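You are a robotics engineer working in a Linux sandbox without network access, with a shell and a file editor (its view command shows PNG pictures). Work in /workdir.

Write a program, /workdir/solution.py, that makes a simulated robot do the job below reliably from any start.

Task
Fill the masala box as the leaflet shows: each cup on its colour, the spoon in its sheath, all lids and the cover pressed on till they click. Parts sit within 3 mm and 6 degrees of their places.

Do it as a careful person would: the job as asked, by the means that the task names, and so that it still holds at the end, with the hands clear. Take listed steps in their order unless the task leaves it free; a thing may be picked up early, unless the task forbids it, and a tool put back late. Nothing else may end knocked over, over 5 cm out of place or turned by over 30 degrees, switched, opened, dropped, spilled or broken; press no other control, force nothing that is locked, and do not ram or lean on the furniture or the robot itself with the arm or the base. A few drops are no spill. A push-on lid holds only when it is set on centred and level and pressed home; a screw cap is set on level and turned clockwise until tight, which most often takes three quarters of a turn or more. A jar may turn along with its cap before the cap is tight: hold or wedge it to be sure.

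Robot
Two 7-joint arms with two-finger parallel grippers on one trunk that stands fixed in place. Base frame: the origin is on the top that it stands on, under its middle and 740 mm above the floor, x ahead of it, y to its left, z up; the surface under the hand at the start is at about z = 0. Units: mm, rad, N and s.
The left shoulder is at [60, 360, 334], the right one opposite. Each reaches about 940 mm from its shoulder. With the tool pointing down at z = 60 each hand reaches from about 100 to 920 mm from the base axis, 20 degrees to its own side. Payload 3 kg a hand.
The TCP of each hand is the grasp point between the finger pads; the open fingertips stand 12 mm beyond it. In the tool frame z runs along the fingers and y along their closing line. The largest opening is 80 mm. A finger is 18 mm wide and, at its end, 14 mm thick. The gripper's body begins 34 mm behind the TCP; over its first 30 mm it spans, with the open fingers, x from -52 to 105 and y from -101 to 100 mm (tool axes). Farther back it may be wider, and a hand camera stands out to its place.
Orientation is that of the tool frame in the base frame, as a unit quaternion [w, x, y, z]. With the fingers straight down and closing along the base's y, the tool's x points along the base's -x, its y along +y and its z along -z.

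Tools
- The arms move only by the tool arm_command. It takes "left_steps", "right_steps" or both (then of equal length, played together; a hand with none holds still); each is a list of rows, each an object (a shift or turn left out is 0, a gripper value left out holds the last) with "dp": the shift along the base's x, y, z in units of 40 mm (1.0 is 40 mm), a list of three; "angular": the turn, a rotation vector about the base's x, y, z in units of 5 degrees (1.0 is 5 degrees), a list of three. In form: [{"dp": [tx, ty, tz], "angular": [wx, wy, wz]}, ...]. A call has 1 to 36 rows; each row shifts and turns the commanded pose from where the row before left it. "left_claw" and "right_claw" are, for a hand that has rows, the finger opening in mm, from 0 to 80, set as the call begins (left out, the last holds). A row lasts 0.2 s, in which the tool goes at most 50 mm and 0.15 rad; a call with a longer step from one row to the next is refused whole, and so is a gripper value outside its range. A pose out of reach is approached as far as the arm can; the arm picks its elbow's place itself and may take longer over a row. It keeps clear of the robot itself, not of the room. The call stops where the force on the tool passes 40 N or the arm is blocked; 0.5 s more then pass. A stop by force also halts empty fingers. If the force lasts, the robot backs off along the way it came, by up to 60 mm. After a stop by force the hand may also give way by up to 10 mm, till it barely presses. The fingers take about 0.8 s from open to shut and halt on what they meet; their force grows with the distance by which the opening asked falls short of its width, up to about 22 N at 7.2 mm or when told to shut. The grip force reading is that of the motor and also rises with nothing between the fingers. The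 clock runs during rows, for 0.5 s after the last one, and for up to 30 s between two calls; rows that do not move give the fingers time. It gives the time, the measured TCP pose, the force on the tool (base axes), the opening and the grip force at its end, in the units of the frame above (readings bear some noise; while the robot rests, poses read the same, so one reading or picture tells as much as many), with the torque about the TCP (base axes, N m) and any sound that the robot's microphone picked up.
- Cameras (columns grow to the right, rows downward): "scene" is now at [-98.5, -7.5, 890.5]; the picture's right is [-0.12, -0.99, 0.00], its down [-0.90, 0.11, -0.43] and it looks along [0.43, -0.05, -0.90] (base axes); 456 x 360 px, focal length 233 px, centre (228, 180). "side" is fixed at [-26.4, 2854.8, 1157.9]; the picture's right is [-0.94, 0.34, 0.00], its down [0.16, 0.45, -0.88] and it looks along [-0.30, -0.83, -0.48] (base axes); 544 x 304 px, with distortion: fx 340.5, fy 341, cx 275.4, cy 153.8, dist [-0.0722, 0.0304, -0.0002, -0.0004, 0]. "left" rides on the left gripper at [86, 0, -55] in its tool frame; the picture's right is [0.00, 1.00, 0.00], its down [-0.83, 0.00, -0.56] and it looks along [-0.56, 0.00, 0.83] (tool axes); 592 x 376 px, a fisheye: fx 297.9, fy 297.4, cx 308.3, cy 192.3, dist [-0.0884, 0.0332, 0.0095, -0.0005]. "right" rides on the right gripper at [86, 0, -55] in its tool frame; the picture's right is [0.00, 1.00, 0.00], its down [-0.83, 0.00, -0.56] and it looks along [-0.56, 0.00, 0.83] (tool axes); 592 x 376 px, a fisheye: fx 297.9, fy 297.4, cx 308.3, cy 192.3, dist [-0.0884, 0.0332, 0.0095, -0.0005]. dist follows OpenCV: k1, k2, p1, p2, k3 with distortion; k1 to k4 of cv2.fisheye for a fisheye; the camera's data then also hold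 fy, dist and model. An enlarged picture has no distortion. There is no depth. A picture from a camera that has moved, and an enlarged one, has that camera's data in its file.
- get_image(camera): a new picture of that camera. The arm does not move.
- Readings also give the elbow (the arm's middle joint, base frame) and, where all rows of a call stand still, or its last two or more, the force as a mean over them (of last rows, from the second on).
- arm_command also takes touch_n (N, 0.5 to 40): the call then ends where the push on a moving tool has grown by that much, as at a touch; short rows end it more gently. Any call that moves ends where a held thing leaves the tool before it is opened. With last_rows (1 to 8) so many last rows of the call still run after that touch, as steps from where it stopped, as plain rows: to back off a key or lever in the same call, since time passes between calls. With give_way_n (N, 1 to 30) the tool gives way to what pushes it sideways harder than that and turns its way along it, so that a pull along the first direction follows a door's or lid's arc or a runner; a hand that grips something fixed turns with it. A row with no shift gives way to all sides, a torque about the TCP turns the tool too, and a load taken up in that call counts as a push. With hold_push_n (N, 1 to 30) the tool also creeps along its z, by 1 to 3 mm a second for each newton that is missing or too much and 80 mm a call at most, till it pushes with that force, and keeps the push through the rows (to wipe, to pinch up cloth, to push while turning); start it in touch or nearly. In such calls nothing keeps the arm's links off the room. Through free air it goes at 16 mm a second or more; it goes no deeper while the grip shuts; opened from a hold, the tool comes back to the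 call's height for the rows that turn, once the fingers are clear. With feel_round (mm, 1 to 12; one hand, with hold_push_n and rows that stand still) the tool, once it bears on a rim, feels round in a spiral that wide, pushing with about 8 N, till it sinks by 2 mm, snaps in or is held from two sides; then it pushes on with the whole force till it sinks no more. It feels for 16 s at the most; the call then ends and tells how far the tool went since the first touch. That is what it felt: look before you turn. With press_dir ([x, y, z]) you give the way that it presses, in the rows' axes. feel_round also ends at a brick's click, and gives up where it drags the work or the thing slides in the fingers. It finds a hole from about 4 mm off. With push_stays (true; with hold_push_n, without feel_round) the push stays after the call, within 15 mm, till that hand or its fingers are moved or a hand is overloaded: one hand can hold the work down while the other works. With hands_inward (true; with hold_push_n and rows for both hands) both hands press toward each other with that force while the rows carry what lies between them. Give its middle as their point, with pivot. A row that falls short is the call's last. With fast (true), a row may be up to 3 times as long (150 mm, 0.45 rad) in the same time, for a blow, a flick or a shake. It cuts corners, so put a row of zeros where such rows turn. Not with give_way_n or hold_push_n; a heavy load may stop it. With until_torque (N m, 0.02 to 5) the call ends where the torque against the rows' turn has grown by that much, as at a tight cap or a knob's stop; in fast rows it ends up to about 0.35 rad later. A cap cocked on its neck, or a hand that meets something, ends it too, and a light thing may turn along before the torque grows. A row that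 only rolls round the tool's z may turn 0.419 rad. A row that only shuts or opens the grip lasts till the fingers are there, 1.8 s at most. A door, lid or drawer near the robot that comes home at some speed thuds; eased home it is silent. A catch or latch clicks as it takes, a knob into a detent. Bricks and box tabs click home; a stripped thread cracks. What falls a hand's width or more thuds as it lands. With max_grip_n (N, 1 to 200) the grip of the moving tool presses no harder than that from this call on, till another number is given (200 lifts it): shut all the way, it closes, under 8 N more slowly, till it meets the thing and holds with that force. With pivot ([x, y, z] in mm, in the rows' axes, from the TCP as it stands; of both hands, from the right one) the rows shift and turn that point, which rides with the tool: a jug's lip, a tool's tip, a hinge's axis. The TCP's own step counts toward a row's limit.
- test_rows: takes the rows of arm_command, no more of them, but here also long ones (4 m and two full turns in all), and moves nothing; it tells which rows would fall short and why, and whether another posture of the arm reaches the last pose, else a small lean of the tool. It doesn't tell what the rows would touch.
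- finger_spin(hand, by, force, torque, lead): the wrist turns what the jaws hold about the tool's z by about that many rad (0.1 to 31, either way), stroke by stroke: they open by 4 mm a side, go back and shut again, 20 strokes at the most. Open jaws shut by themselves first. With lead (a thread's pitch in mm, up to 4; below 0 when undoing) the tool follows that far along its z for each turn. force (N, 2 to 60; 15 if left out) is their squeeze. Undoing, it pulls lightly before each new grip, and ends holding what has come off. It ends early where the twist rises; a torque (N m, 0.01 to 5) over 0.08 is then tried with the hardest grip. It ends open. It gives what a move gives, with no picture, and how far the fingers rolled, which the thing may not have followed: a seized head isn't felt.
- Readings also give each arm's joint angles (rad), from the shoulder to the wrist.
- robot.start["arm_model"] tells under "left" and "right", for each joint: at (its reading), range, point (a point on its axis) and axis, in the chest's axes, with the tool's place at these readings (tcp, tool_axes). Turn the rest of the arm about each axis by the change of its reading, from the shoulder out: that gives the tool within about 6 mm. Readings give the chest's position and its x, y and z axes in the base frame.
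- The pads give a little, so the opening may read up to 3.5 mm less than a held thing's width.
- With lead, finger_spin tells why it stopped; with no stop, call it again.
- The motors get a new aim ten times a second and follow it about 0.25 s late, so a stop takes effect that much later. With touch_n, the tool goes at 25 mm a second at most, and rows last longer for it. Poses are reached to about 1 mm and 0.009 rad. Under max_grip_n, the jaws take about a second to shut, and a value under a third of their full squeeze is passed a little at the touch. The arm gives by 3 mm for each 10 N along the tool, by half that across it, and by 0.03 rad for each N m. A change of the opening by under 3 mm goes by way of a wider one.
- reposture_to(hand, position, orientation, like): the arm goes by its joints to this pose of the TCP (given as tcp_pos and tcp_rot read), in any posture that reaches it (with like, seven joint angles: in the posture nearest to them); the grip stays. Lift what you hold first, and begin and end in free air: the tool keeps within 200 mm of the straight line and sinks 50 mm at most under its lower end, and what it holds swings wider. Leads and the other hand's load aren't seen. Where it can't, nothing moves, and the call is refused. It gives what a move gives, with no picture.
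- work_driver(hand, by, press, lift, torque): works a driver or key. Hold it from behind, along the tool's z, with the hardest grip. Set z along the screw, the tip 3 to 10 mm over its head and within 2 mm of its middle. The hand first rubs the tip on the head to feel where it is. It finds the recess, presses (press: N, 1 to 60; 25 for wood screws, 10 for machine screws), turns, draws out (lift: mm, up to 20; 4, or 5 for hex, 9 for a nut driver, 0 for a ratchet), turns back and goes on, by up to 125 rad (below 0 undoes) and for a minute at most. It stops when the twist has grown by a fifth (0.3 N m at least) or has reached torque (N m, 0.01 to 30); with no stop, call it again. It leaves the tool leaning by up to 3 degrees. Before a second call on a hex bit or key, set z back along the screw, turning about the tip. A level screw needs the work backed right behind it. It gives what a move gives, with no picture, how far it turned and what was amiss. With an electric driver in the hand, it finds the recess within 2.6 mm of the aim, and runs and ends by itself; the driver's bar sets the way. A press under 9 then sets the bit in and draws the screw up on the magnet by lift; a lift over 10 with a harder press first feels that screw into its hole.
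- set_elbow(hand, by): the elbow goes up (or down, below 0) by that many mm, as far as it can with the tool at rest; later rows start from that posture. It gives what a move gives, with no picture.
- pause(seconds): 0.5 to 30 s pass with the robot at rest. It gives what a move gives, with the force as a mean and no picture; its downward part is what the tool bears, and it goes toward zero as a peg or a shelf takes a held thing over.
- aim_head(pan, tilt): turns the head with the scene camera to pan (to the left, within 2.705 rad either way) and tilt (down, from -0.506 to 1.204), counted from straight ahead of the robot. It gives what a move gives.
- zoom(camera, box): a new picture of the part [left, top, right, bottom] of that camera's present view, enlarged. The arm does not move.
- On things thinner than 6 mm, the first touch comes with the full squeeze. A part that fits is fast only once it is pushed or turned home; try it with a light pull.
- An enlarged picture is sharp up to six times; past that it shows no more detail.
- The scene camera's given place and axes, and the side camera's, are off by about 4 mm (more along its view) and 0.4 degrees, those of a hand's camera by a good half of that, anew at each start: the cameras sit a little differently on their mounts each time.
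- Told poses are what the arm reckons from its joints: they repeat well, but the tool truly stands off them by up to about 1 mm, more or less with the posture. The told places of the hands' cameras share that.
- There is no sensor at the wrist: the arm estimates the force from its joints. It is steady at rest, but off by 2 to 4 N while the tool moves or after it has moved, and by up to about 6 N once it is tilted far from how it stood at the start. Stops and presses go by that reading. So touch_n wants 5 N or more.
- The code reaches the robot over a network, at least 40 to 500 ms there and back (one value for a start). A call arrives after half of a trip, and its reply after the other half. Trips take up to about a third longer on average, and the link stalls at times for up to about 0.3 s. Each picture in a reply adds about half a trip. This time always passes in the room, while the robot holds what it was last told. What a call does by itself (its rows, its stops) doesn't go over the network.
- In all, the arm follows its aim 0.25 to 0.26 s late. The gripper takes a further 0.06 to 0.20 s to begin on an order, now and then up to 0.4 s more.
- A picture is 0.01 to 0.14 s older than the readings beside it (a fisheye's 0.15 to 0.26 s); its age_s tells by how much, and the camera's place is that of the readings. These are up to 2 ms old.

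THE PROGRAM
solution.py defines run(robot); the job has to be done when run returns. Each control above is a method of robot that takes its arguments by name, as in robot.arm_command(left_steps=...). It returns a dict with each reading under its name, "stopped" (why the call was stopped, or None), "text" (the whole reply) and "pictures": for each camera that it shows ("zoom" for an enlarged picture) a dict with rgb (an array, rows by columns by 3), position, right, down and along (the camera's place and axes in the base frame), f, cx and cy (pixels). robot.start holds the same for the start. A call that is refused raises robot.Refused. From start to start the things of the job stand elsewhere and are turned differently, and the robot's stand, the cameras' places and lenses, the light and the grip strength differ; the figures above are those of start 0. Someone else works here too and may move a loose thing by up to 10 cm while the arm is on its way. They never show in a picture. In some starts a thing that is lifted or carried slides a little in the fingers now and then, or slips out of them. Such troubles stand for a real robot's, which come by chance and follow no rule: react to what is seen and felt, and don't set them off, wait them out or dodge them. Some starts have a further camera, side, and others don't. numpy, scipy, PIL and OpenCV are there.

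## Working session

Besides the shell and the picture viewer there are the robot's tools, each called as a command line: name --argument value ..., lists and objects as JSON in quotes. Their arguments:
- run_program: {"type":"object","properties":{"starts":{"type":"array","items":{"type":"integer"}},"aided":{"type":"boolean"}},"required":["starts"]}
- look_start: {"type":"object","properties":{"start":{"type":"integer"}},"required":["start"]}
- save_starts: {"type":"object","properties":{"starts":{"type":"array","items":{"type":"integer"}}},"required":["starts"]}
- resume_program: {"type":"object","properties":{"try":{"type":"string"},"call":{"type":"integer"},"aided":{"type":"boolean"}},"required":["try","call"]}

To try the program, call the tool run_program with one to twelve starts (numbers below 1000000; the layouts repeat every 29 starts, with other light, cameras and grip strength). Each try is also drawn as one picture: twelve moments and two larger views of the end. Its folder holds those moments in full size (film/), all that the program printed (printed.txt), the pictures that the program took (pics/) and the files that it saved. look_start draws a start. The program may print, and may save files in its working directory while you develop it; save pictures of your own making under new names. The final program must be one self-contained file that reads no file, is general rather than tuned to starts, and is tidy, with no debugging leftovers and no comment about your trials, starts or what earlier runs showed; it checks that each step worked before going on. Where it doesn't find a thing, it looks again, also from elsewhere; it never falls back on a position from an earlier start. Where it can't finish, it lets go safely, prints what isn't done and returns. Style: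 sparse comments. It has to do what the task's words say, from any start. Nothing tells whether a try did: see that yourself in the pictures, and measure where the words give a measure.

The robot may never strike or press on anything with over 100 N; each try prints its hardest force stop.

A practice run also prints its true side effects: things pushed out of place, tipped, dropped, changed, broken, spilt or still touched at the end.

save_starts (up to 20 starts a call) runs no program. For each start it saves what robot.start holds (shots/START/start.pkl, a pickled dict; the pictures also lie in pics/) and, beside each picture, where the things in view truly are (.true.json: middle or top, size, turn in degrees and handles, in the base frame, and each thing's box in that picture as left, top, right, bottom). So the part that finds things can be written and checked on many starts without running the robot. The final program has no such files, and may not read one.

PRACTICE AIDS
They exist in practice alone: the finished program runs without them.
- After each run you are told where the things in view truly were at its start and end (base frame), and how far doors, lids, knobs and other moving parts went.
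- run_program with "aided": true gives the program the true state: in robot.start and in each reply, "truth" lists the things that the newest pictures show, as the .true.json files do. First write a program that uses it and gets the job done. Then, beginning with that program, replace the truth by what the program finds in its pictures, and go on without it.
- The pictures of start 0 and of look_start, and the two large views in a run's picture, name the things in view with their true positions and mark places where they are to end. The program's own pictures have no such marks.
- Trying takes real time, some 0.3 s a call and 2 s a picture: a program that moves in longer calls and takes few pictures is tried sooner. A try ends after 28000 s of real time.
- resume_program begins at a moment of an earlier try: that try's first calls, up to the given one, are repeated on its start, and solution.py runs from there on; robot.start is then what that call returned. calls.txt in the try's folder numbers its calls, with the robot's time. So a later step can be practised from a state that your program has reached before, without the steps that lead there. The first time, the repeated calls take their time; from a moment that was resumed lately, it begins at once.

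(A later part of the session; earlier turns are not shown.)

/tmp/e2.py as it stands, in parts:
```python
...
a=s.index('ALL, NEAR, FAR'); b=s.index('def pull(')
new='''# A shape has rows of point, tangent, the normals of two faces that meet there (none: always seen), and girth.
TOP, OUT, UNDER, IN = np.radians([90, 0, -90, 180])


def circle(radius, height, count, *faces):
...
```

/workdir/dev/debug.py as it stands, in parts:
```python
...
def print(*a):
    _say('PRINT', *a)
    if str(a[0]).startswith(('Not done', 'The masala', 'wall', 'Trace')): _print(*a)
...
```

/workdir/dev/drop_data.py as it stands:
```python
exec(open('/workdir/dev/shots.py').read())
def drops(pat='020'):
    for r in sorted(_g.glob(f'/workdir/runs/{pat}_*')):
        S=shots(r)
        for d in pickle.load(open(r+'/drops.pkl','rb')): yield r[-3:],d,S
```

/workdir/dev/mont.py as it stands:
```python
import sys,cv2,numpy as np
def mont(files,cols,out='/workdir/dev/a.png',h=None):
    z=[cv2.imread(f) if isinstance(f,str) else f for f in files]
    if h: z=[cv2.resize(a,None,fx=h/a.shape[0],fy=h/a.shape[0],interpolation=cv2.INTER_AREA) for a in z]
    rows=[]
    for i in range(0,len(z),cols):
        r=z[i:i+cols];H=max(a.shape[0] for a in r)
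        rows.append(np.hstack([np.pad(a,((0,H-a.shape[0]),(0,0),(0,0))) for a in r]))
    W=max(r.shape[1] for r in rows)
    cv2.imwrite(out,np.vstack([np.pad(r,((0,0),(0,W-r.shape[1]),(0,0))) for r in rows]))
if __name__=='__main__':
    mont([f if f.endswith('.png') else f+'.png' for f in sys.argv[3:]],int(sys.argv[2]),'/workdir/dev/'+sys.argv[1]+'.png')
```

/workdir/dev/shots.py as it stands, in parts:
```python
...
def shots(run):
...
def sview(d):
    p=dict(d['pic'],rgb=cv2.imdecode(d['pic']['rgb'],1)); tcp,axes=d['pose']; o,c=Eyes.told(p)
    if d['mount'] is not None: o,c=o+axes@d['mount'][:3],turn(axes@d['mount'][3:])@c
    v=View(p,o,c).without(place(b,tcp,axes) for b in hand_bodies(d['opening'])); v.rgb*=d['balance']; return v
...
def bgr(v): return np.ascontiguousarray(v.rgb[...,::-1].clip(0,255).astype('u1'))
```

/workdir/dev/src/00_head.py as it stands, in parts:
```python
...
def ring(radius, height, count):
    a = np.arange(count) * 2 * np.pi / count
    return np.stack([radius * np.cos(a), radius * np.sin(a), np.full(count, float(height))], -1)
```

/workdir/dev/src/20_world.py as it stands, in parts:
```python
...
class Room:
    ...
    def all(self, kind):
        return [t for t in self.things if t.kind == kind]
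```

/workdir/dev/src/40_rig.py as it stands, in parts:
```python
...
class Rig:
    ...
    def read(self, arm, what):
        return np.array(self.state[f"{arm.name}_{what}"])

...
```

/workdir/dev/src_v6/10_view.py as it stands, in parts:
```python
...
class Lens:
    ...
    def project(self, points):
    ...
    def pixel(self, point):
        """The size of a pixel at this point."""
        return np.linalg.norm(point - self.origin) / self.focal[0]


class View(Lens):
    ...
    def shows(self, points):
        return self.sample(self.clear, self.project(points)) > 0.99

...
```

```bash
cd /workdir; sed -n 1,290p dev/src/60_job.py
```

```text
# ---------------------------------------------------------------- keeping track of the things

SURVEY = {"left": ((500, 350), (250, 350), (250, 100), (500, 100)),
          "right": ((500, -150), (250, -150), (250, -400), (250, -620), (500, -620), (500, -400))}
SURVEY_SHIFTS = ((0, 0), (90, 120), (-70, -90))
SMALL = ("cup", "lid", "capped")


class Lookout:
    """Finds and measures the things."""

    def __init__(self, robot):
        self.room = Room()
        self.rig = Rig(robot, self.room)
        self.eyes = Eyes(self.rig)
        self.seated, self.capped = [], []
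        self.stowed = self.surveyed = False

    def one(self, kind):
        things = self.room.all(kind)
        if not things:
            raise Missing(f"no {kind} is to be seen")
        return things[0]

    def cup(self, spice):
        for thing in self.room.things:
            if thing.spice == spice:
                return thing
        raise Missing(f"the {spice} cup is not to be seen")

    def sightings(self, arm, view, kinds, known=()):
        """(camera's place, thing) pairs from a wide view; small things not yet well known get an enlarged picture."""
        finders = {"box": partial(boxes, seated=self.seated), "cover": covers, "holder": holders}
        seen = [(view.origin, thing) for kind in kinds if kind in finders for thing in finders[kind](view)]
        small = [kind for kind in kinds if kind in SMALL]
        for thing in small_things(view, small) if small else ():
            near = [t.score for _, t in known if t.kind in SMALL and apart(t.at(20), thing.at(20)) < 25]
            if max(near, default=0) < 0.7 and len(near) < 3:
                close = self.eyes.past_load(arm, self.eyes.close(arm, thing.hull()))
                thing = identify(close, thing, small)
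                if thing.score > 0.48:
                    seen.append((close.origin, replace(thing, tint=filling(view, thing))))
        return seen

    def survey(self):
        """Looks over the whole table, and again from other places while something is missing."""
        left = [spice for spice in SEATS if spice not in self.seated]
        unlidded = [spice for spice in left if spice not in self.capped]
        wanted = {"box": 1, "cover": 1, "holder": int(not self.stowed), "cup": len(unlidded), "lid": len(unlidded),
                  "capped": len(left) - len(unlidded)}
        floor, seen = False, []
        for shift in SURVEY_SHIFTS:
            for arm in self.rig.arms:
                for aim in SURVEY[arm.name]:
                    try:
                        self.rig.go(arm, outlooks(np.r_[np.add(aim, shift), 0]))
                    except NoWay:
                        continue
                    view = self.eyes.wide(arm)
                    floor = floor | floor_seen(view)
                    seen += self.sightings(arm, view, [kind for kind in wanted if wanted[kind]], seen)
            self.take_stock(seen, unlidded)
            map_room(floor, self.room)
            if all(len(self.room.all(kind)) >= count for kind, count in wanted.items()):
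                break
        self.surveyed = True

    def take_stock(self, seen, unlidded):
        def best(kinds, spacing):
            return best_of([pair for pair in seen if pair[1].kind in kinds], spacing)

        box, cover = best(["box"], 150)[:1], best(["cover"], 150)[:1]
        small = [t for t in best(SMALL, 40) if all(apart(t.pos, b.pos) > 110 for b in box)]
        cups = name_cups([t for t in small if t.kind == "cup"], unlidded)
        lids = [t for t in small if t.kind == "lid"][:len(unlidded)]
        capped = [replace(t, spice=spice) for t, spice in zip((t for t in small if t.kind == "capped"),
                                                              (s for s in self.capped if s not in self.seated))]
        things = box + cover + cups + lids + capped
        holder = [h for h in best(["holder"], 30) if all(apart(h.pos, t.pos) > SIZE[t.kind][0] for t in things)][:1]
        self.room.things = things + (holder or self.room.all("holder"))
        if not self.stowed:
            self.room.things += [replace(h, kind="spoon") for h in self.room.all("holder")]

    def calibrate(self, arm):
        """Learns how the hand's camera is mounted by turning it over the box."""
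        box, shots = self.one("box"), []
        self.rig.go(arm, poses_over(box))
        tcp, axes = self.rig.pose(arm)
        roll = self.rig.joints(arm)[6]
        for goal in np.clip(roll, arm.low[6] + 1.5, arm.high[6] - 1.5) + np.array([1.2, 0, -1.2]):
            turned = axes @ rot(2, (goal - roll) * arm.sign[6])
            self.rig.slide(arm, [(tcp, 25)], turned)
            shots.append((self.eyes.close(arm, box.hull()), self.rig.pose(arm)[1]))
        mount, found = mount_error(shots, fit_box(shots[1][0], box, (), [10, 10, 6, 0, 0, 0.1]))
        if found.score < 0.45:
            raise Lost("the box is not where it was seen")
        arm.mount, box.pos, box.axes = mount, found.pos, found.axes

    def measure(self, view, berth):
        """The thing that a berth is fixed to, if it is near where it is thought to be."""
        thing = berth.on
        if thing.fallen:
            found = fit_fallen(view, thing, 4, 40)
            return found if found.score > 0.33 else None
        if thing.kind == "spot":
            points = thing.pos + np.vstack([ring(r, 0, 24) for r in (10, 22, 34)])
            points = points[view.shows(points)]
            return thing if np.sum(~np.any(floor_kinds(view.colour(points)), 0)) < 30 else None
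        if thing.kind == "box":
            return measure_box(view, thing, self.seated, berth.offset)
        if thing.kind in ("holder", "spoon"):
            return measure_holder(view, thing)
        if thing.kind == "cup":
            found = fit(view, thing, [5, 5, 0.4 + 3 * thing.tilt, 0, 0, 0])
            return found if found.score > 0.45 and apart(found.pos, thing.pos) < 5 else None
        found = settle(view, thing, 10)
        return found if found.score > 0.52 else None

    def measure_load(self, arm, view):
        tcp, axes = self.rig.pose(arm)
        load = arm.load.carried(tcp, axes)
        leeway = np.array([3, 2, 1.5, 0.05, 0.1, 0.05] if load.kind == "spoon" else [4, 1.5, 4, 0.04, 0.2, 0.04])
        shape = (ALL_ROUND if load.fallen else SHAPES)[load.kind]
        found = fit(view, load, leeway, shape, axes, 24)
        if found.score < 0.55:
            shifted = fit(view, load, 2.5 * leeway, shape, axes, 80)
            found = shifted if shifted.score > found.score + 0.1 else found
        if found.score < 0.3:
            raise Trouble(f"the {load.kind} does not sit well in the hand")
        arm.load = found.seen_from(tcp, axes)

    def sight(self, arm, berth):
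        """Measures a berth, and the load with it, in one picture."""
        held = [arm.load.carried(*self.rig.pose(arm)).hull()] if arm.load else []
        view = self.eyes.close(arm, np.vstack([berth.outskirts(), *held]))
        if arm.load:
            self.measure_load(arm, view)
        found = self.measure(self.eyes.past_load(arm, view), berth)
        if found:
            berth.on.pos, berth.on.axes = found.pos, found.axes
        return bool(found)

    def look_down(self, point, arm):
        """Brings this arm's camera over a point, or else the other's, from a new side each time; gives the arm."""
        for last in (False, True):
            try:
                self.rig.failed.append(self.rig.go(arm, outlooks(point * [1, 1, 0], 300)))
                return arm
            except NoWay:
                if last:
                    raise
                arm = self.rig.other(arm)

    def search(self, arm, thing):
        """Looks round for a thing that is no longer where it was."""
        arm = self.look_down(thing.pos, arm)
        kinds = ["holder"] if thing.kind == "spoon" else ["cup", "lid"] if thing.kind in ("cup", "lid") else [thing.kind]
        known = [(None, replace(t, score=1)) for t in self.room.things if t is not thing and t.kind in SMALL]
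        found = [t for _, t in self.sightings(arm, self.eyes.wide(arm), kinds, known)
                 if t.kind == thing.kind.replace("spoon", "holder") and apart(t.pos, thing.pos) < 150
                 and (t.kind != "cup" or tint_gap(t.tint, thing.spice) < 0.4)]
        if not found:
            raise Lost(f"the {thing.kind} is not where it was seen")
        best = max(found, key=lambda t: t.score)
        for moved in [thing] + (self.room.all("holder") if thing.kind == "spoon" else []):
            moved.pos, moved.axes = best.pos, best.axes

    def find_fallen(self, dropped):
        """Looks under the place where a thing fell, at odd places round it and in the box."""
        arm = self.look_down(dropped.pos, self.rig.handiest(outlooks(dropped.pos * [1, 1, 0], 300)))
        box, found = self.one("box"), []
        spots = [dropped.at(15), *odd_places(self.eyes.wide(arm), self.room, dropped.pos)]
        if apart(dropped.pos, box.pos) < 170:
            spots += list(place(np.array(list(SEATS.values())), box.pos, box.axes))
        for spot in map(self.room.under, spots):
            view = self.eyes.close(arm, spot + 20 * UP + ring(SIZE[dropped.kind][0] + 35, 0, 8))
            found += any_way_up(unexplained(view, self.room.things), dropped.kind, spot)
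            if any(thing.score > 0.56 for thing in found):
                break
        return max((thing for thing in found if thing.score > 0.33), key=lambda t: t.score, default=None)

    def stands_free(self, thing):
        return thing.tilt < 0.45 and thing.pos[2] < 20 and self.room.gap(thing.at(10)[None])[0] > SIZE[thing.kind][0]

    def inspect(self, arm, cup):
        """Measures a cup aslant, as its tilt does not show from straight above."""
        for _ in range(4):
            outlook = self.rig.go(arm, slant_outlooks(cup))
            view = self.eyes.past_load(arm, self.eyes.close(arm, cup.hull()))
            found = max((settle(view, cup, leeway) for leeway in (5, 10)), key=lambda t: t.score)
            if found.score < 0.5 or tint_gap(filling(view, found), cup.spice) > 0.45:
                self.rig.failed.append(outlook)
                self.search(arm, cup)
                continue
            cup.pos, cup.axes, cup.score = found.pos, found.axes, found.score
            if between(view.origin - cup.pos, cup.axis) > 0.4:
                return
        raise Lost(f"the {cup.spice} cup cannot be made out")

    def sits(self, arm, thing, berth):
        """Looks whether what was let go sits in its place."""
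        view = self.eyes.close(arm, np.vstack([thing.hull(), berth.on.hull()]))
        box = fit_box(view.without([thing.hull()]), berth.on, self.seated, [8, 8, 0.5, 0, 0, 0.15])
        if box.score > 0.3:
            berth.on.pos, berth.on.axes = box.pos, box.axes
        shape = raised(LID_TOP, LID_ON_CUP * UP) if thing.kind == "capped" else SHAPES["bowl"]
        found = fit(view, replace(thing, pos=berth.foot), [5, 5, 0.3, 0.12, 0.12, 0.1], shape)
        thing.score = found.score
        return found.score > 0.35 and apart(found.at(40), berth.foot) < 4.5 and found.tilt < 0.1

    def free_spots(self, radius):
        """Flat, free places between the arms, the roomiest first."""
        points = self.room.floor
        size = int(2 * radius / FLOOR_STEP) + 1
        flat = np.abs(points - self.room.under(points))[..., 2] < 2
        points = self.room.under(points[cv2.erode(flat.astype(np.uint8), np.ones((size, size))) > 0])
        room = self.room.gap(points + 10 * UP) - radius
        worth = np.minimum(room, 70) - 0.25 * np.linalg.norm((points[:, :2] - [330, 0]) * [1, 0.6], axis=1)
        worth[(room < 15) | (apart(points, np.array([-10, 0, 0])) < 200) | (points[:, 1] > 420)] = -np.inf
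        while np.isfinite(worth.max(initial=-np.inf)):
            spot = points[np.argmax(worth)]
            worth[apart(points, spot) < 50] = -np.inf
            yield Thing("spot", spot)


# ---------------------------------------------------------------- handling the things

TOUCH = 8.0


class Handler(Lookout):
    """Picks things up, sets them down and presses them on."""

    taken_from = None

    def pick_berth(self, thing):
        if thing.kind == "cover":
            return Berth(thing, back=(0, 0, -105))
        if any(apart(box.pos, thing.pos) < 100 for box in self.room.all("box")):
            return Berth(thing, lift=82, back=(-28, 0, -25))
        return Berth(thing)

    def effort(self, arm, hold, berth):
        found = berth.suits(hold) and self.rig.postures(arm, berth.ways(hold), grip_for(hold)[0], berth.skip, 0, 1)
        return found[0][0] if found else np.inf

    def choose(self, things, onward, awkward=False):
        """The easiest arm, hold and thing; onward(arm, hold) tells the effort of what follows."""
        best = (np.inf, None, None, None)
        for hold, cost in holds(things[0].kind, awkward):
            for arm in self.rig.arms:
                rest = cost + onward(arm, hold) if cost < best[0] else np.inf
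                for thing in things:
                    if rest < best[0]:
                        total = rest + self.effort(arm, hold, self.pick_berth(thing))
                        best = min(best, (total, arm, hold, thing), key=lambda option: option[0])
        return best[1:]

    def hover(self, arm, berth, hold=None):
        """Goes over a berth and looks; gives the way in."""
        for _ in range(5):
            planned = self.rig.go(arm, berth.ways(hold or arm.load), berth.skip)
            if not self.sight(arm, berth):
                if berth.on.kind == "spot" or berth.on.fallen:
                    raise NoWay(f"the {berth.on.kind} is not as it seemed")
                self.rig.failed.append(planned)
                (self.inspect if berth.on.kind == "cup" else self.search)(arm, berth.on)
                continue
            way = berth.way(hold or arm.load, planned.axes)
            if np.linalg.norm(way.end - planned.end) < 15 and np.abs(way.axes - planned.axes).max() < 0.25:
                if self.rig.hand_gap(way.end, way.axes, arm.opening, None, berth.skip)[0] > 0 and self.rig.reaches(arm, way):
                    return way
                self.rig.failed.append(way)
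        raise Trouble(f"no way in to the {berth.on.kind} was found")

    def lower(self, arm, way, beyond):
        """Goes through the gate and on until it touches; tells how far short of the end that is."""
        axis = unit(way.gate - way.end)
        if self.rig.slide(arm, [(way.gate, 15)], way.axes):
            self.rig.failed.append(way)
            raise Trouble(f"the {arm.name} hand was stopped on its way in")
        self.rig.slide(arm, [(way.gate, 5), (way.end + 10 * axis, 5), (way.end - beyond * axis, 2)], way.axes, touch_n=TOUCH)
        return (self.rig.pose(arm)[0] - way.end) @ axis

    def rise(self, arm, way):
        self.rig.slide(arm, [(self.rig.pose(arm)[0] + way.gate - way.end, 10), (way.start, 20)])

    def pick(self, arm, hold, thing):
        opening, width, force = grip_for(hold)
        if abs(arm.opening - opening) > 2:
```

```bash
cd /workdir; sed -n 290,540p dev/src/60_job.py
```

```text
        if abs(arm.opening - opening) > 2:
            self.rig.grip(arm, opening)
        for _ in range(3):
            way = self.hover(arm, self.pick_berth(thing), hold)
            if self.lower(arm, way, 0) > 2.5:
                self.rig.failed.append(way)
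            elif abs(self.rig.grip(arm, 0, force) - width) < 2.5:
                self.room.things.remove(thing)
                self.taken_from = self.taken_from if thing.fallen else replace(thing, kind="spot")
                arm.load = squared(thing.seen_from(*self.rig.pose(arm)))
                return self.rise(arm, way)
            else:
                self.rig.grip(arm, opening)
            self.rise(arm, way)
        raise Trouble(f"the {thing.kind} was missed")

    def release(self, arm, way):
        thing, arm.load = arm.load.carried(*self.rig.pose(arm)), None
        self.rig.grip(arm, min(arm.opening + 10, 80))
        self.rise(arm, way)
        return thing

    def put_down(self, arm):
        kind = arm.load.kind
        if kind == "spoon":
            holder = self.one("holder")
            berths = (Berth(replace(holder, axes=rot(2, yaw)), lift=32) for yaw in YAWS[np.argsort(np.abs(YAWS))])
        elif kind == "cover":
            berths = [Berth(self.taken_from)]
        else:
            berths = (Berth(spot, lift=40, back=(-20, 0, -55)) for spot in self.free_spots(SIZE[kind][0] + 3))
        for berth in islice((berth for berth in berths if self.effort(arm, arm.load, berth) < 8), 6):
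            try:
                way = self.hover(arm, berth)
            except NoWay:
                continue
            if self.lower(arm, way, BOARD_TOP + 2) < BOARD_TOP + 3:
                thing = self.release(arm, way)
                self.rig.dropped = thing if thing.fallen and thing.tilt > 0.2 else None
                return self.room.things.append(thing)
            self.rise(arm, way)
        raise NoWay(f"there is no place to put the {kind} down")

    def fetch(self, things, onward):
        """Picks up one of the things in a hold that suits what follows, by way of a free spot if need be."""
        kind = things[0].kind
        for _ in range(3):
            arm, hold, thing = self.choose(things, onward)
            if arm:
                self.pick(arm, hold, thing)
                return arm
            self.shift(things)
            things = self.room.all(kind)[-1:]
        raise NoWay(f"the {kind} cannot be taken to its place")

    def shift(self, things):
        """Moves one of the things to a place that is easier to reach."""
        for awkward in (False, True):
            arm, hold, thing = self.choose(things, lambda arm, hold: 0, awkward)
            if arm:
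                self.pick(arm, hold, thing)
                return self.put_down(arm)
        raise NoWay(f"the {things[0].kind} is out of reach")

    def retrieve(self):
        """Looks for what was dropped and, unless it stands free, stands it up in a free place."""
        box, self.surveyed = self.one("box"), False
        inside = [Thing("capped", SEATS[spice]) for spice in self.seated] + [Thing("spoon", SHEATH)] * self.stowed
        known = self.room.things + [thing.carried(box.pos, box.axes) for thing in inside]
        for _ in range(6):
            self.room.things = [thing for thing in known if not thing.fallen]
            try:
                thing = self.find_fallen(self.rig.dropped)
                if thing and self.stands_free(thing):
                    break
                if thing:
                    self.room.things.append(thing)
                    self.shift([thing])
            except Trouble as trouble:
                print(f"picking up what fell: {trouble}")
                self.clear_hands()
            if not self.rig.dropped:
                break
        self.rig.dropped = None

    def press_on(self, arm, berth, force):
        """Sets the held lid or cover on and presses till it clicks."""
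        self.rig.clicked = False
        for _ in range(3):
            way = self.hover(arm, berth)
            short = self.lower(arm, way, 4)
            if not self.rig.clicked and self.rig.state["stopped"] and short < 5:
                self.rig.slide(arm, [(way.end - (3 + 0.3 * force) * berth.on.axis, 1.5)], way.axes, touch_n=force)
            if self.rig.clicked:
                return way
            self.rise(arm, way)
            if berth.on.kind == "cup":
                self.inspect(arm, berth.on)
        raise Trouble(f"the {arm.load.kind} did not click")

    def set_in(self, arm, berth):
        """Lowers the load into its seat or sheath and lets go."""
        for _ in range(4):
            way = self.hover(arm, berth)
            short = self.lower(arm, way, 1.5)
            for options in ({}, {"feel_round": 3}):
                if 2.5 < short < (8 if arm.load.kind == "capped" else 21):
                    self.rig.stay(arm, 6, hold_push_n=6, press_dir=[0, 0, -1], **options)
                    short = self.rig.pose(arm)[0][2] - way.end[2]
            if short < 2.5:
                return self.release(arm, way)
            self.rise(arm, way)
        raise Trouble(f"the {arm.load.kind} did not go into its place")

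    def leave(self, arm, thing, berth):
        """Makes sure that what was let go is in its place."""
        if not self.sits(arm, thing, berth):
            self.rig.go(arm, outlooks(berth.foot, 250))
            if not self.sits(arm, thing, berth):
                self.rig.dropped = thing
                raise Lost(f"the {thing.kind} does not sit in its place")

    def clear_hands(self):
        for arm in self.rig.arms:
            tcp, axes = self.rig.pose(arm)
            if arm.load is None and arm.opening < 20:
                self.rig.grip(arm, 26)
            if tcp[2] < 140:
                self.rig.slide(arm, [(tcp + 25 * UP, 10), (np.r_[tcp[:2], 150], 20)])
            if arm.load:
                self.put_down(arm)

    def let_go(self):
        """Sets whatever is still held down right where it is."""
        for arm in self.rig.arms:
            if arm.load:
                tcp, axes = self.rig.pose(arm)
                end = tcp - arm.load.carried(tcp, axes).pos[2] * UP
                way = Approach(axes, tcp, end + 90 * UP, end)
                self.lower(arm, way, 2)
                self.release(arm, way)


# ---------------------------------------------------------------- the job

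class Job(Handler):
    def prepare(self):
        for arm in self.rig.arms:
            if arm.mount is None:
                self.calibrate(arm)

    def stow_spoon(self):
        berth = Berth(self.one("box"), SHEATH, 32)
        arm = self.fetch([self.one("spoon")], partial(self.effort, berth=berth))
        try:
            spoon = self.set_in(arm, berth)
        except Slipped:
            if apart(self.rig.dropped.pos, berth.foot) > 4:
                raise
            spoon, self.rig.dropped = self.rig.dropped, None
            self.clear_hands()
        self.leave(arm, spoon, berth)
        self.stowed = True

    def fill(self, spice):
        seat = Berth(self.one("box"), SEATS[spice], 82, (-28, 0, -25), (-20, 35))
        arm = None if spice in self.capped else self.cap(spice, seat)
        arm = arm or self.fetch([self.cup(spice)], partial(self.effort, berth=seat))
        self.leave(arm, self.set_in(arm, seat), seat)
        self.seated.append(spice)

    def cap(self, spice, seat):
        """Presses a lid on the cup; gives the arm if it can go on to the seat with the same hold."""
        def berth():
            return Berth(self.cup(spice), LID_ON_CUP * UP, back=(-8, 0, -70), pitches=(-5, 55))

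        def onward(arm, hold):
            effort = self.effort(arm, hold, berth())
            as_cup = replace(hold, kind="capped", pos=hold.at(-LID_ON_CUP))
            return effort + (effort < np.inf and min(self.effort(arm, as_cup, seat), 4))

        self.one("lid")
        self.inspect(self.rig.handiest(slant_outlooks(self.cup(spice))), self.cup(spice))
        if all(self.effort(arm, hold, berth()) == np.inf for hold, _ in holds("lid") for arm in self.rig.arms):
            self.shift([self.cup(spice)])
        arm = self.fetch(self.room.all("lid"), onward)
        try:
            way = self.press_on(arm, berth(), 13)
        finally:
            # A lid that slips just over its cup may click on by itself.
            if self.rig.clicked:
                self.capped.append(spice)
                self.room.things.remove(self.cup(spice))
                self.rig.dropped = None
        arm.load = replace(arm.load, kind="capped", pos=arm.load.at(-LID_ON_CUP), spice=spice)
        self.rise(arm, way)
        if self.effort(arm, arm.load, seat) < 6:
            return arm
        self.put_down(arm)

    def close(self):
        berth = Berth(self.one("box"), COVER_ON_BOX * UP, 30, (0, 0, -60), (-5, 20))
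        arm = self.fetch([self.one("cover")], partial(self.effort, berth=berth))
        try:
            self.release(arm, self.press_on(arm, berth, 18))
        except Slipped:
            if not self.rig.clicked:
                raise

    def attempt(self, name, step):
        """Runs a step, again and again after clearing the hands and looking anew."""
        missing = 0
        for tries in range(10):
            try:
                if tries:
                    self.clear_hands()
                if self.rig.dropped:
                    self.retrieve()
                if not self.surveyed:
                    self.survey()
                step()
                return True
            except Trouble as trouble:
                print(f"{name}: {trouble}")
                self.surveyed &= not isinstance(trouble, Lost) and tries == 0
                missing += isinstance(trouble, Missing)
                if missing > 1:
                    break
        return False

    def finish(self):
        for move in (self.clear_hands, self.let_go, *(partial(self.rig.park, arm) for arm in self.rig.arms)):
            try:
                move()
            except Trouble as trouble:
                print(f"while clearing the hands: {trouble}")


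def run(robot):
    job = Job(robot)
    steps = [("cameras checked", job.prepare), ("spoon in its sheath", job.stow_spoon),
             *((f"{spice} cup capped and seated", partial(job.fill, spice)) for spice in SEATS),
             ("cover pressed on", job.close)]
    while steps and job.attempt(*steps[0]):
        steps.pop(0)
    job.finish()
    print("Not done: " + "; ".join(name for name, _ in steps) if steps else "The masala box is filled and closed.")
```

```bash
cd /workdir; cat dev/debug.py; echo ------; cat dev/inject.py; echo -----; cat dev/rep.sh dev/rec.sh dev/sub.py; ls runs | tail -15
```

```text
# ================= dev only
import pickle as _pk, time as _tm, traceback as _tb
np.set_printoptions(precision=1, suppress=True, linewidth=200)
_LOG = dict(truth={}, n=0, shots=[], t0=_tm.time(), depth=0)
_NAMES = {'box': 'masala box', 'lid': 'cup lid', 'spoon': 'spice spoon', 'cover': 'window cover'}
def _true(t):
    T = _LOG.get('last') or []
    name = _NAMES.get(t.kind, f'{t.spice} cup')
    h = 18.5 if t.kind == 'capped' else SIZE[t.kind][1] / 2
    c = [u for u in T if u['name'] == name]
    if not c: return ''
    u = min(c, key=lambda u: np.linalg.norm(t.at(h) - u['centre']))
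    return f" err {t.at(h) - u['centre']} tilt {u['tilt']}" + (f" yaw {u['yaw'] + 90}" if t.kind in ('box', 'spoon') else '')
def _d(x):
    if isinstance(x, Thing): return f"<{x.kind}{' ' + x.spice if x.spice else ''} {x.pos} t{np.degrees(x.tilt):.1f}" + (f" y{np.degrees(np.arctan2(x.axes[1, 0], x.axes[0, 0])):.1f}" if x.kind in ('box', 'spoon') else '') + f" s{x.score:.2f}>"
    if isinstance(x, Arm): return x.name
    if isinstance(x, Berth): return 'B' + _d(x.on)
    if isinstance(x, Approach): return f"way {x.end} lean {np.degrees(between(x.axes[:, 2], -UP)):.0f} yaw {np.degrees(np.arctan2(-x.axes[1, 0], -x.axes[0, 0])):.0f}"
    if isinstance(x, (tuple, list)): return '(' + ', '.join(map(_d, x[:4])) + ')'
    if isinstance(x, (float, np.floating)): return f'{x:.1f}'
    if isinstance(x, (str, int, bool, np.bool_)) or x is None: return str(x)
    return '.'
_print = print
def _say(*a):
    with open('log.txt', 'a') as fh: _print(f"[{_LOG['n']:3d} {_LOG.get('t', 0):3.0f}]" + '  ' * _LOG['depth'], *a, file=fh)
def print(*a):
    _say('PRINT', *a)
    if str(a[0]).startswith(('Not done', 'The masala', 'wall', 'Trace')): _print(*a)
class _Spy:
    def __init__(s, r): s.r, s.start, s.Refused = r, r.start, r.Refused
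    def __getattr__(s, k):
        def f(**a):
            out = getattr(s.r, k)(**a)
            _LOG['n'] += 1; _LOG['t'] = out.get('time', _LOG.get('t'))
            if a.get('feel_round') or a.get('hold_push_n'): _say('!', {q: v for q, v in a.items() if 'steps' not in q}, [l[:200] for l in out['text'].split('\n') if not l.startswith(('left', 'right', 'chest', 'head', 'time', 'truth'))], [out[h[:-5] + 'tcp_pos'] for h in a if 'steps' in h])
            if out.get('truth') and out.get('pictures'): _LOG['last'] = out['truth']
            odd = [l for l in out['text'].split('\n') if l.startswith('heard') or 'reach' in l and 'every row is in' not in l]
            if out.get('stopped') or odd: _say('!', k, (out.get('stopped') or '').replace('the force on the tool changed by as much as was asked', 'TOUCH')[:(46 if 'changed by as' in (out.get('stopped') or '') else 250)], [o[:160] for o in odd])
            return out
        return f
def _wrap(cls, name, pre=False, post=True):
    f = getattr(cls, name)
    def g(self, *a, **k):
        if pre: _say(name, _d(a))
        _LOG['depth'] += pre
        try: out = f(self, *a, **k)
        finally: _LOG['depth'] -= pre
        if post: _say(name, '->', _d(out), post(self, out, *a) if callable(post) else '')
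        return out
    setattr(cls, name, g)
for _n in ('pick', 'put_down', 'search', 'press_on', 'set_in', 'fill', 'clear_hands', 'shift', 'retrieve'): _wrap(Job, _n, True, False)
_wrap(Job, 'survey', True, lambda s, o: ''.join('\n        ' + _d(t) for t in s.room.things) + f' {s.room.right_wall} {s.room.back_wall} {np.array(s.room.leaflet)}')
_wrap(Job, 'calibrate', False, lambda s, o, arm: f'{arm.name} {arm.mount[:3]} {np.degrees(arm.mount[3:]) * 10}')
_wrap(Job, 'measure', False, lambda s, o, v, b: _true(o) if o else '')
_wrap(Job, 'measure_load', False, lambda s, o, arm, v: f'{arm.load.pos} ax {np.degrees(arm.load.axis[:2])} s{arm.load.score:.2f}' + _true(arm.load.carried(*s.rig.pose(arm))))
_wrap(Job, 'lower', False, lambda s, o, arm, way, *b: f"{_d(way)} off {s.rig.pose(arm)[0] - way.end} F {s.rig.read(arm, 'wrist_force')}")
_wrap(Job, 'choose', False, lambda s, o, *a: f'pitch {np.degrees(np.arctan2(o[1].axis[0], -o[1].axis[2])):.0f}' if o[0] else '')
_wrap(Rig, 'grip', False)
_wrap(Job, 'find_fallen', False, lambda s, o, d: _true(replace(o or d, spice=d.spice or (s.capped or [0])[-1])) + (' FREE' if o and s.stands_free(o) else ''))
_wrap(Job, 'sits', False, lambda s, o, arm, t, b: f'{_d(t)} box' + _true(b.on))
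_wrap(Job, 'inspect', False, lambda s, o, arm, t: f'{arm.name} {_d(t)}' + _true(t))
_call = Rig.call
def _call2(self, arm, control, **k):
    try: return _call(self, arm, control, **k)
    except NoWay as e:
        _say('REFUSED', arm.name, e, self.joints(arm).round(2).tolist(), np.round(k.get('like', 0), 2).tolist(), self.pose(arm)[0], np.array(k.get('position', 0))); raise
    except Lost as e:
        _say('SLIP', arm.name, control, self.pose(arm)[0]); raise
Rig.call = _call2
_reaches = Rig.reaches
def _reaches2(self, arm, way):
    ok = _reaches(self, arm, way)
    if not ok: _say('UNREACHED', arm.name, _d(way), self.joints(arm).round(2).tolist())
    return ok
Rig.reaches = _reaches2
def _keep(f):
    def g(self, arm, picture):
        v = f(self, arm, picture)
        if _KEEP:
            pic = dict(picture, rgb=cv2.imencode('.png', picture['rgb'])[1])
            with open('shots.pkl', 'ab') as fh:
                _pk.dump(dict(n=_LOG['n'], arm=arm.name, pic=pic, pose=self.rig.pose(arm), opening=arm.opening, mount=arm.mount, balance=self.balance[arm], load=arm.load and vars(arm.load), truth=_LOG.get('last'),
                              things=[vars(t).copy() for t in self.rig.room.things], seated=list(_LOG['job'].seated)), fh)
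        return v
    return g
_KEEP = True
Eyes.view = _keep(Eyes.view)
_init = Job.__init__
def _init2(self, robot): _init(self, robot); _LOG['job'] = self
Job.__init__ = _init2
_run = run
def run(robot):
    try: _run(_Spy(robot))
    except Exception: print(_tb.format_exc())
    print('wall %.0f cpu %.0f calls %d rss %d' % (_tm.time() - _LOG['t0'], _tm.process_time(), _LOG['n'], __import__('resource').getrusage(0).ru_maxrss / 1024))
------
_PLAN = {}
_hover0 = Job.hover
def _hover2(self, arm, berth, hold=None):
    load, rig, R = arm.load, self.rig, _LOG['R']
    tag = load and not load.fallen and berth.on.kind != 'spot' and _PLAN.pop((load.kind, len(self.seated)), None)
    if not tag: return _hover0(self, arm, berth, hold)
    now = np.radians(pitch_of(load)); box = self.one('box')
    if tag in ('near', 'gate'):
        way = _hover0(self, arm, berth, hold)
        if tag == 'gate': rig.slide(arm, [(way.gate, 15), (way.gate + (way.end - way.gate) * R.uniform(0, 0.6), 10)], way.axes)
        else: rig.slide(arm, [(rig.pose(arm)[0] + np.r_[R.uniform(-14, 14, 2), -R.uniform(0, 20 if load.kind == 'capped' else 45)], 20)])
    else:
        spots = list(islice(self.free_spots(45), 5))
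        where = (spots[R.integers(len(spots))].pos + 135 * UP if tag == 'table' else
                 box.pos + rot(2, R.uniform(0, 7))[:, 0] * R.uniform(10, 170 if load.kind == 'cover' else 105) + 150 * UP)
        pitch = {'lid': R.uniform(85, 105), 'capped': R.uniform(45, 85), 'spoon': R.uniform(0, 10)}[load.kind] if tag == 'table' else 0
        rig.go(arm, [pose_only(tool_down(yaw, now + np.radians(pitch)), where) for yaw in YAWS])
    _say('DROP', load.kind, tag, rig.pose(arm)[0])
    rig.grip(arm, 45); rig.call(arm, 'pause', seconds=2)
    if tag == 'gate': rig.slide(arm, [(rig.pose(arm)[0] + 20 * UP, 20)])
    rig.grip(arm, 0)
    raise Trouble('injection failed')
Job.hover = _hover2
_run1 = run
def run(robot):
    R = _LOG['R'] = np.random.default_rng(int(abs(robot.start['left_tcp_pos'][0]) * 100 + abs(robot.start['right_tcp_pos'][1]) * 77))
    k = R.permutation(7)
    _PLAN.update({('spoon', 0): R.choice(['table', 'table', 'gate']), ('lid', k[0]): 'table', ('lid', k[1]): R.choice(['near', 'near', 'gate']),
                  ('capped', k[2]): 'table', ('capped', max(k[3:5])): R.choice(['near', 'gate', 'box']), ('cover', 7): R.choice(['near', 'gate', 'box', 'box'])})
    _say('PLAN', {(a, int(b)): str(c) for (a, b), c in _PLAN.items()})
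    _run1(robot)
-----
#!/bin/bash
cd /workdir; grep -E "PRINT|SLIP|REFUSED|UNREACHED|sits -> False|DROP" runs/$1*/log.txt | grep -v "wall \|is filled" | sed -e 's/runs.[0-9]*_//' -e 's/.log.txt//' -e 's/  */ /g' -e 's/reposture_to was refused: it found no way there; nothing moved/noway/' | cut -c1-${W:-150}
#!/bin/bash
cd /workdir; for r in runs/$1*; do echo "== $r"; awk '/DROP/{on=1} /survey \(\)|fill \(/{on=0} on||/PRINT|hardest|limit/' $r/log.txt | grep -E "DROP|lower|PRINT|measure_load|find_f|sits|snap|limit" | grep -v "slipped out\|wall " | sed -e 's/  */ /g' -e 's/way \[[^]]*\]//' -e 's/ off .*//' -e 's/picking up what fell//' -e 's/measure_load -> None \[[^]]*\]/load/' -e 's/find_fallen ->/FF/' -e 's/cup capped and seated//' | cut -c1-${W:-120} | head -${N:-40}; done
def sub(p,*pairs):
    p='/workdir/dev/src/'+p if '/' not in p else '/workdir/'+p; s=open(p).read()
    for a,b in zip(pairs[::2],pairs[1::2]):
        assert s.count(a)==1,(p,a,s.count(a)); s=s.replace(a,b)
    open(p,'w').write(s)
028_start2008
028_start2009
029_start2008
030_start2007
031_start2007
032_start501
032_start502
032_start503
032_start504
032_start505
032_start506
032_start507
032_start508
032_start509
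032_start510
```

```bash
cd /workdir; cp -r dev/src dev/src_v7; cat dev/shots.py; cat dev/t62.py; W=170 N=45 dev/rec.sh 032_start501
```

```text
exec(open('/workdir/dev/data.py').read())
def shots(run):
    run=sorted(_g.glob(f'/workdir/runs/{run}*'),key=len)[0] if not run.startswith('/') else run
    out={}
    with open(run+'/shots.pkl','rb') as f:
        while True:
            try: d=pickle.load(f)
            except EOFError: break
            out[d['n']]=d
    return out
def sview(d):
    p=dict(d['pic'],rgb=cv2.imdecode(d['pic']['rgb'],1)); tcp,axes=d['pose']; o,c=Eyes.told(p)
    if d['mount'] is not None: o,c=o+axes@d['mount'][:3],turn(axes@d['mount'][3:])@c
    v=View(p,o,c).without(place(b,tcp,axes) for b in hand_bodies(d['opening'])); v.rgb*=d['balance']; return v
def sjob(d):
    job=Job(Fake(0)); job.room.things=[Thing(**t) for t in d['things']]; job.seated=d['seated']; job.rig.pose=lambda arm:d['pose']
    arm=[a for a in job.rig.arms if a.name==d['arm']][0]; arm.load=d['load'] and Thing(**d['load']); arm.opening=d['opening']; arm.mount=d['mount']
    return job,arm
def bgr(v): return np.ascontiguousarray(v.rgb[...,::-1].clip(0,255).astype('u1'))
exec(open('/workdir/dev/drop_data.py').read())
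# offline: the new finder and the planner on the recorded drops
for r,d,S in drops():
    t=d['true']; k=d['kind']
    if k+':'+d['tag'] not in sys.argv[1] or not t or not (t['tilt']>88 or d['tag']=='box' and t['tilt']>70): continue
    s=S[d['wide']]; c=np.array(t['centre'],float); t0=time.time()
    job=Job(Fake(0)); job.room=job.rig.room=truth_room(int(r)); things=[Thing(**u) for u in s['things']]; box=[u for u in things if u.kind=='box'][0]
    job.room.things=[u for u in things if u.spice!='x']+[Thing('capped',box.pos+box.axes@SEATS[sp]) for sp in s['seated']]
    job.room.floor=floor_grid()*[1,1,0]; fl=floor_seen(sview(s)); keep=copy(job.room); map_room(fl,keep); job.room.floor=keep.floor
    h=18.5 if k=='capped' else SIZE[k][1]/2; line=f"{r} {k} {d['tag']} z{c[2]:.0f} t{t['tilt']}"
    F=any_way_up(unexplained(sview(S[d['zooms'][0]]),job.room.things),k,job.room.under(c+RANDOM.uniform(-15,15,3)))
    if not F: print(line,'none'); continue
    f=max(F,key=lambda t:t.score); line+=f" | s{f.score:.2f} {(f.at(h)-c).round(0)} t{np.degrees(f.tilt):.0f}"
    if len(d['zooms'])>1: g=fit_fallen(sview(S[d['zooms'][1]]),f,4,40); line+=f" | s{g.score:.2f} {(g.at(h)-c).round(0)} t{np.degrees(g.tilt):.0f}"
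    job.room.things.append(f)
    for awk in (False,True):
        arm,hold,th=job.choose([f],lambda a,h:0,awk)
        if arm: break
    if arm:
        line+=f' {arm.name} pitch {pitch_of(hold):.0f}'; job.room.things.remove(f); arm.load=replace(hold,fallen=True)
        if k=='spoon': B=[Berth(replace(job.one('holder'),axes=rot(2,y)),lift=32) for y in YAWS]
        else: B=[Berth(sp,lift=40,back=(-20,0,-55)) for sp in islice(job.free_spots(33),12)]
        line+=' put '+' '.join('%.0f'%job.effort(arm,arm.load,b) for b in B).replace('inf','-')
    else: line+=' NO HOLD'
    print(line,'%.0fs'%(time.time()-t0),flush=True)
== runs/032_start501
[ 94 119] DROP spoon table [285.3 135. 146.6]
[108 129] FF <spoon [284. 141. 16.] t90.0 y49.7 s0.51> err [ 0.8 0.1 -0. ] tilt 90 yaw 50.0
[118 151] lower -> 1.2  lean 25 yaw -129
[128 163] lower -> 1.5  lean 25 yaw -131
[138 175] lower -> 1.7  lean 25 yaw -134
[141 181] PRINT : the spoon was missed
[154 191] FF <spoon [277.9 141.3 16. ] t90.0 y36.5 s0.51> err [ 1.2 -0.5 0. ] tilt 90 yaw 36.0
[163 213] lower -> 1.4  lean 14 yaw -141
[173 226] lower -> 1.2  lean 14 yaw -141
[183 238] lower -> 1.5  lean 14 yaw -142
[186 243] PRINT : the spoon was missed
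[199 253] FF <spoon [278.9 133.5 16. ] t90.0 y35.7 s0.52> err [-0.5 -0.6 0. ] tilt 90 yaw 34.0
[208 273] lower -> 1.7  lean 14 yaw -143
[218 284] lower -> 1.8  lean 14 yaw -149
[224 291] PRINT : the spoon is not as it seemed
[235 296] FF <spoon [557.5 71.3 4. ] t90.0 y-89.9 s0.47> err [ 255.5 -106.7 -12. ] tilt 90 yaw 38.0
[235 296] PRINT : the spoon is out of reach
[247 313] FF <spoon [278.5 132.1 16. ] t90.0 y38.0 s0.41> err [-0.7 0.9 -0. ] tilt 90 yaw 38.0
[253 329] PRINT : the spoon is not as it seemed
[264 337] FF <spoon [280.1 132.7 16. ] t90.0 y37.4 s0.48> err [ 1.1 1.3 -0. ] tilt 90 yaw 38.0
[268 350] PRINT : the spoon is not as it seemed
[381 499] PRINT spoon in its sheath: no way in to the spoon was found
[486 626] PRINT spoon in its sheath: no way in to the spoon was found
[603 768] PRINT spoon in its sheath: no way in to the spoon was found
[717 907] PRINT spoon in its sheath: no way in to the spoon was found
[827 1042] PRINT spoon in its sheath: no way in to the spoon was found
[931 1169] PRINT spoon in its sheath: no way in to the spoon was found
[1039 1314] PRINT spoon in its sheath: no way in to the spoon was found
[1147 1455] PRINT spoon in its sheath: no way in to the spoon was found
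[1257 1595] PRINT spoon in its sheath: no way in to the spoon was found
[1258 1599] PRINT Not done: spoon in its sheath; salt ; chilli cup capped and seated; pepper cup capped and seated; cardamom cup capped and seated; turmeric cup capped an
```

```bash
cd /workdir; cat > dev/t65.py <<'E'
exec(open('/workdir/dev/shots.py').read())
S=shots('032_start501'); ims=[]
for n in [n for n in S if 100<n<200 and S[n]['pic'].get('model')!='fisheye'][:8]:
    v=sview(S[n]); tr=[u for u in S[n]['truth'] if 'spoon' in u['name'] and 'holder' not in u['name']]
    c=v.project(np.array(tr[0]['centre'],float)).astype(int); im=bgr(v); r=int(42/v.pixel(np.array(tr[0]['centre'],float)))
    im=cv2.copyMakeBorder(im,r,r,r,r,cv2.BORDER_CONSTANT)[max(c[1],0):c[1]+2*r,max(c[0],0):c[0]+2*r]
    if im.size: ims.append(cv2.resize(im,(330,330)))
while len(ims)<8: ims.append(ims[0]*0)
cv2.imwrite('/workdir/dev/a.png',np.vstack([np.hstack(ims[:4]),np.hstack(ims[4:8])]))
print(tr)
E
python dev/t65.py; grep -E "grip ->" runs/032_start501/log.txt | head -12
```

```text
[{'name': 'spice spoon', 'centre': [302.0, 163.0, 16.0], 'size': [17.0, 8.0, 58.0], 'yaw': -40.0, 'tilt': 90, 'foot_top_z': [8.0, 24.0]}]
[ 82 100]   grip -> 28.0 
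[ 92 115]   grip -> 15.8 
[ 95 120]   grip -> 44.8 
[ 98 125]   grip -> 26.0 
[109 138]       grip -> 28.5 
[119 153]       grip -> 3.5 
[120 155]       grip -> 27.5 
[129 165]       grip -> 5.0 
[130 166]       grip -> 28.2 
[139 177]       grip -> 4.8 
[140 179]       grip -> 27.8 
[164 216]       grip -> 3.5 
```

View /workdir/dev/a.png

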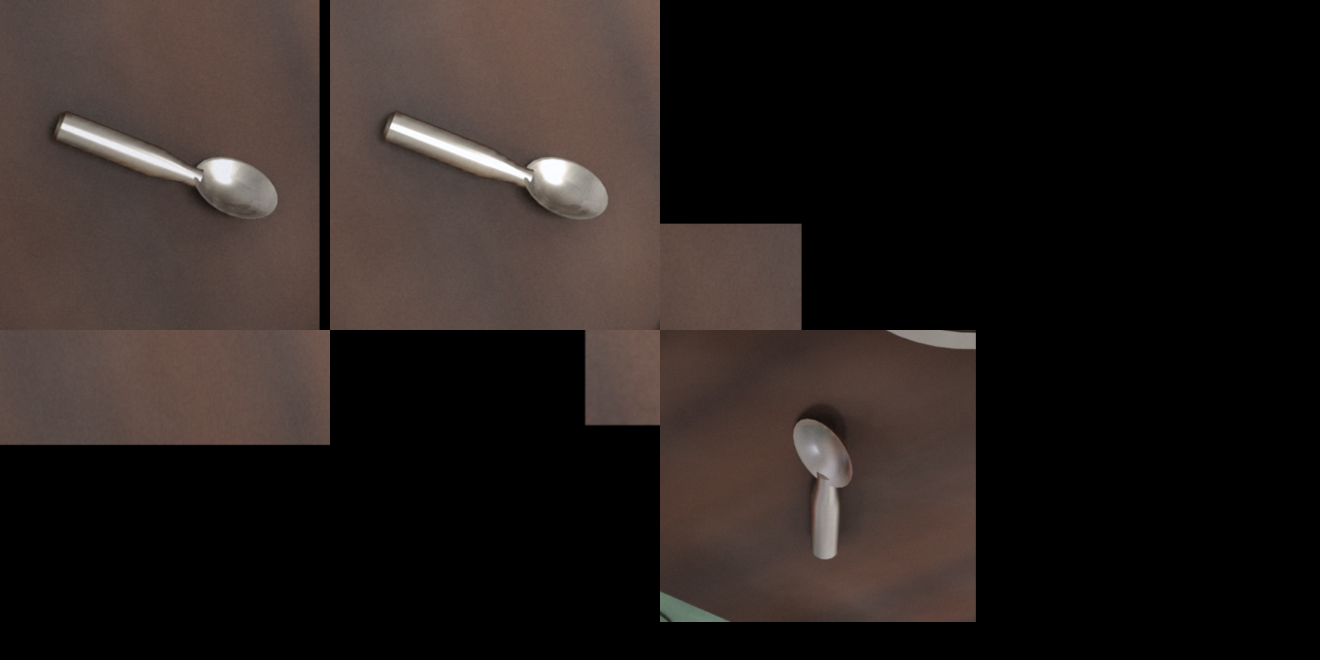

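```bash
cd /workdir; cat dev/data.py | head -40; cat > dev/t66.py <<'E'
exec(open('/workdir/dev/shots.py').read())
C=[]
for r in range(501,511):
    try: S=shots(f'032_start{r}')
    except Exception as e: continue
    k=0
    for n,d in S.items():
        if n>330 or d['pic'].get('model')=='fisheye' or d['load']: continue
        tr=[u for u in d['truth'] or [] if u['name']=='spice spoon']
        if not tr or tr[0]['tilt']<80: continue
        v=sview(d); c=np.array(tr[0]['centre'],float)
        if v.shows(c+ring(30,0,12)).all() and v.pixel(c)<0.5: C.append((r,n,d,tr[0])); k+=1
    print(r,k)
pickle.dump(C,open('/workdir/dev/spoons.pkl','wb'))
E
python dev/t66.py
```

```text
exec(open('/workdir/dev/core.py').read())
RUNS=sorted(_g.glob('/workdir/runs/01[12]_start*'))
def dset(r): return pickle.load(open(r+'/data.pkl','rb'))
def mkview(d):
    p=d['pic']; v=View(p,np.array(p['position']),np.array([p['right'],p['down'],p['along']]).T).without([place(b,*d['pose']) for b in hand_bodies(d['opening'])])
    if v.fisheye is not None:
        c=np.median(v.colour(place(np.array([(11,s*(d['opening']/2+y),z) for s in (1,-1) for y in np.linspace(13,20,5) for z in np.linspace(-16,-24,5)],float),*d['pose'])),0); v.rgb*=c.mean()/c
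    return v
def full_truth(D):
    seen={}
    for T in [d['truth'] for d in D]+[all_truth(D[0]['layout'])]:
        for t in T or []:
            if not any(u['name']==t['name'] and np.linalg.norm(np.subtract(u['centre'],t['centre']))<8 for u in seen.values()): seen[len(seen)]=t
    return list(seen.values())
sys.path.insert(0,'/workdir/dev')
from mont import mont
def draw(v,t,shape=None,k=1,im=None,col=(0,255,0)):
    if im is None: im=cv2.resize(v.rgb[...,::-1].clip(0,255).astype('u1'),None,fx=k,fy=k,interpolation=cv2.INTER_CUBIC)
    P,n,seen=outline(v,SHAPES[t.kind] if shape is None else shape,t.pos,t.axes); uv=v.project(P); ok=v.sample(v.clear,uv)>.5
    for p,s,o in zip(uv,seen,ok):
        if s>.3: cv2.circle(im,tuple((((p+.5)*k-.5)*8).round().astype(int).tolist()),8,col if o else (0,0,255),-1,cv2.LINE_AA,3)
    return im
def crop(im,c,h):
    c=np.round(c).astype(int); return np.pad(im,((h,h),(h,h),(0,0)))[max(c[1],0):max(c[1],0)+2*h,max(c[0],0):max(c[0],0)+2*h]
501 22
502 0
503 0
504 13
505 0
506 8
507 0
508 0
509 12
510 0
```

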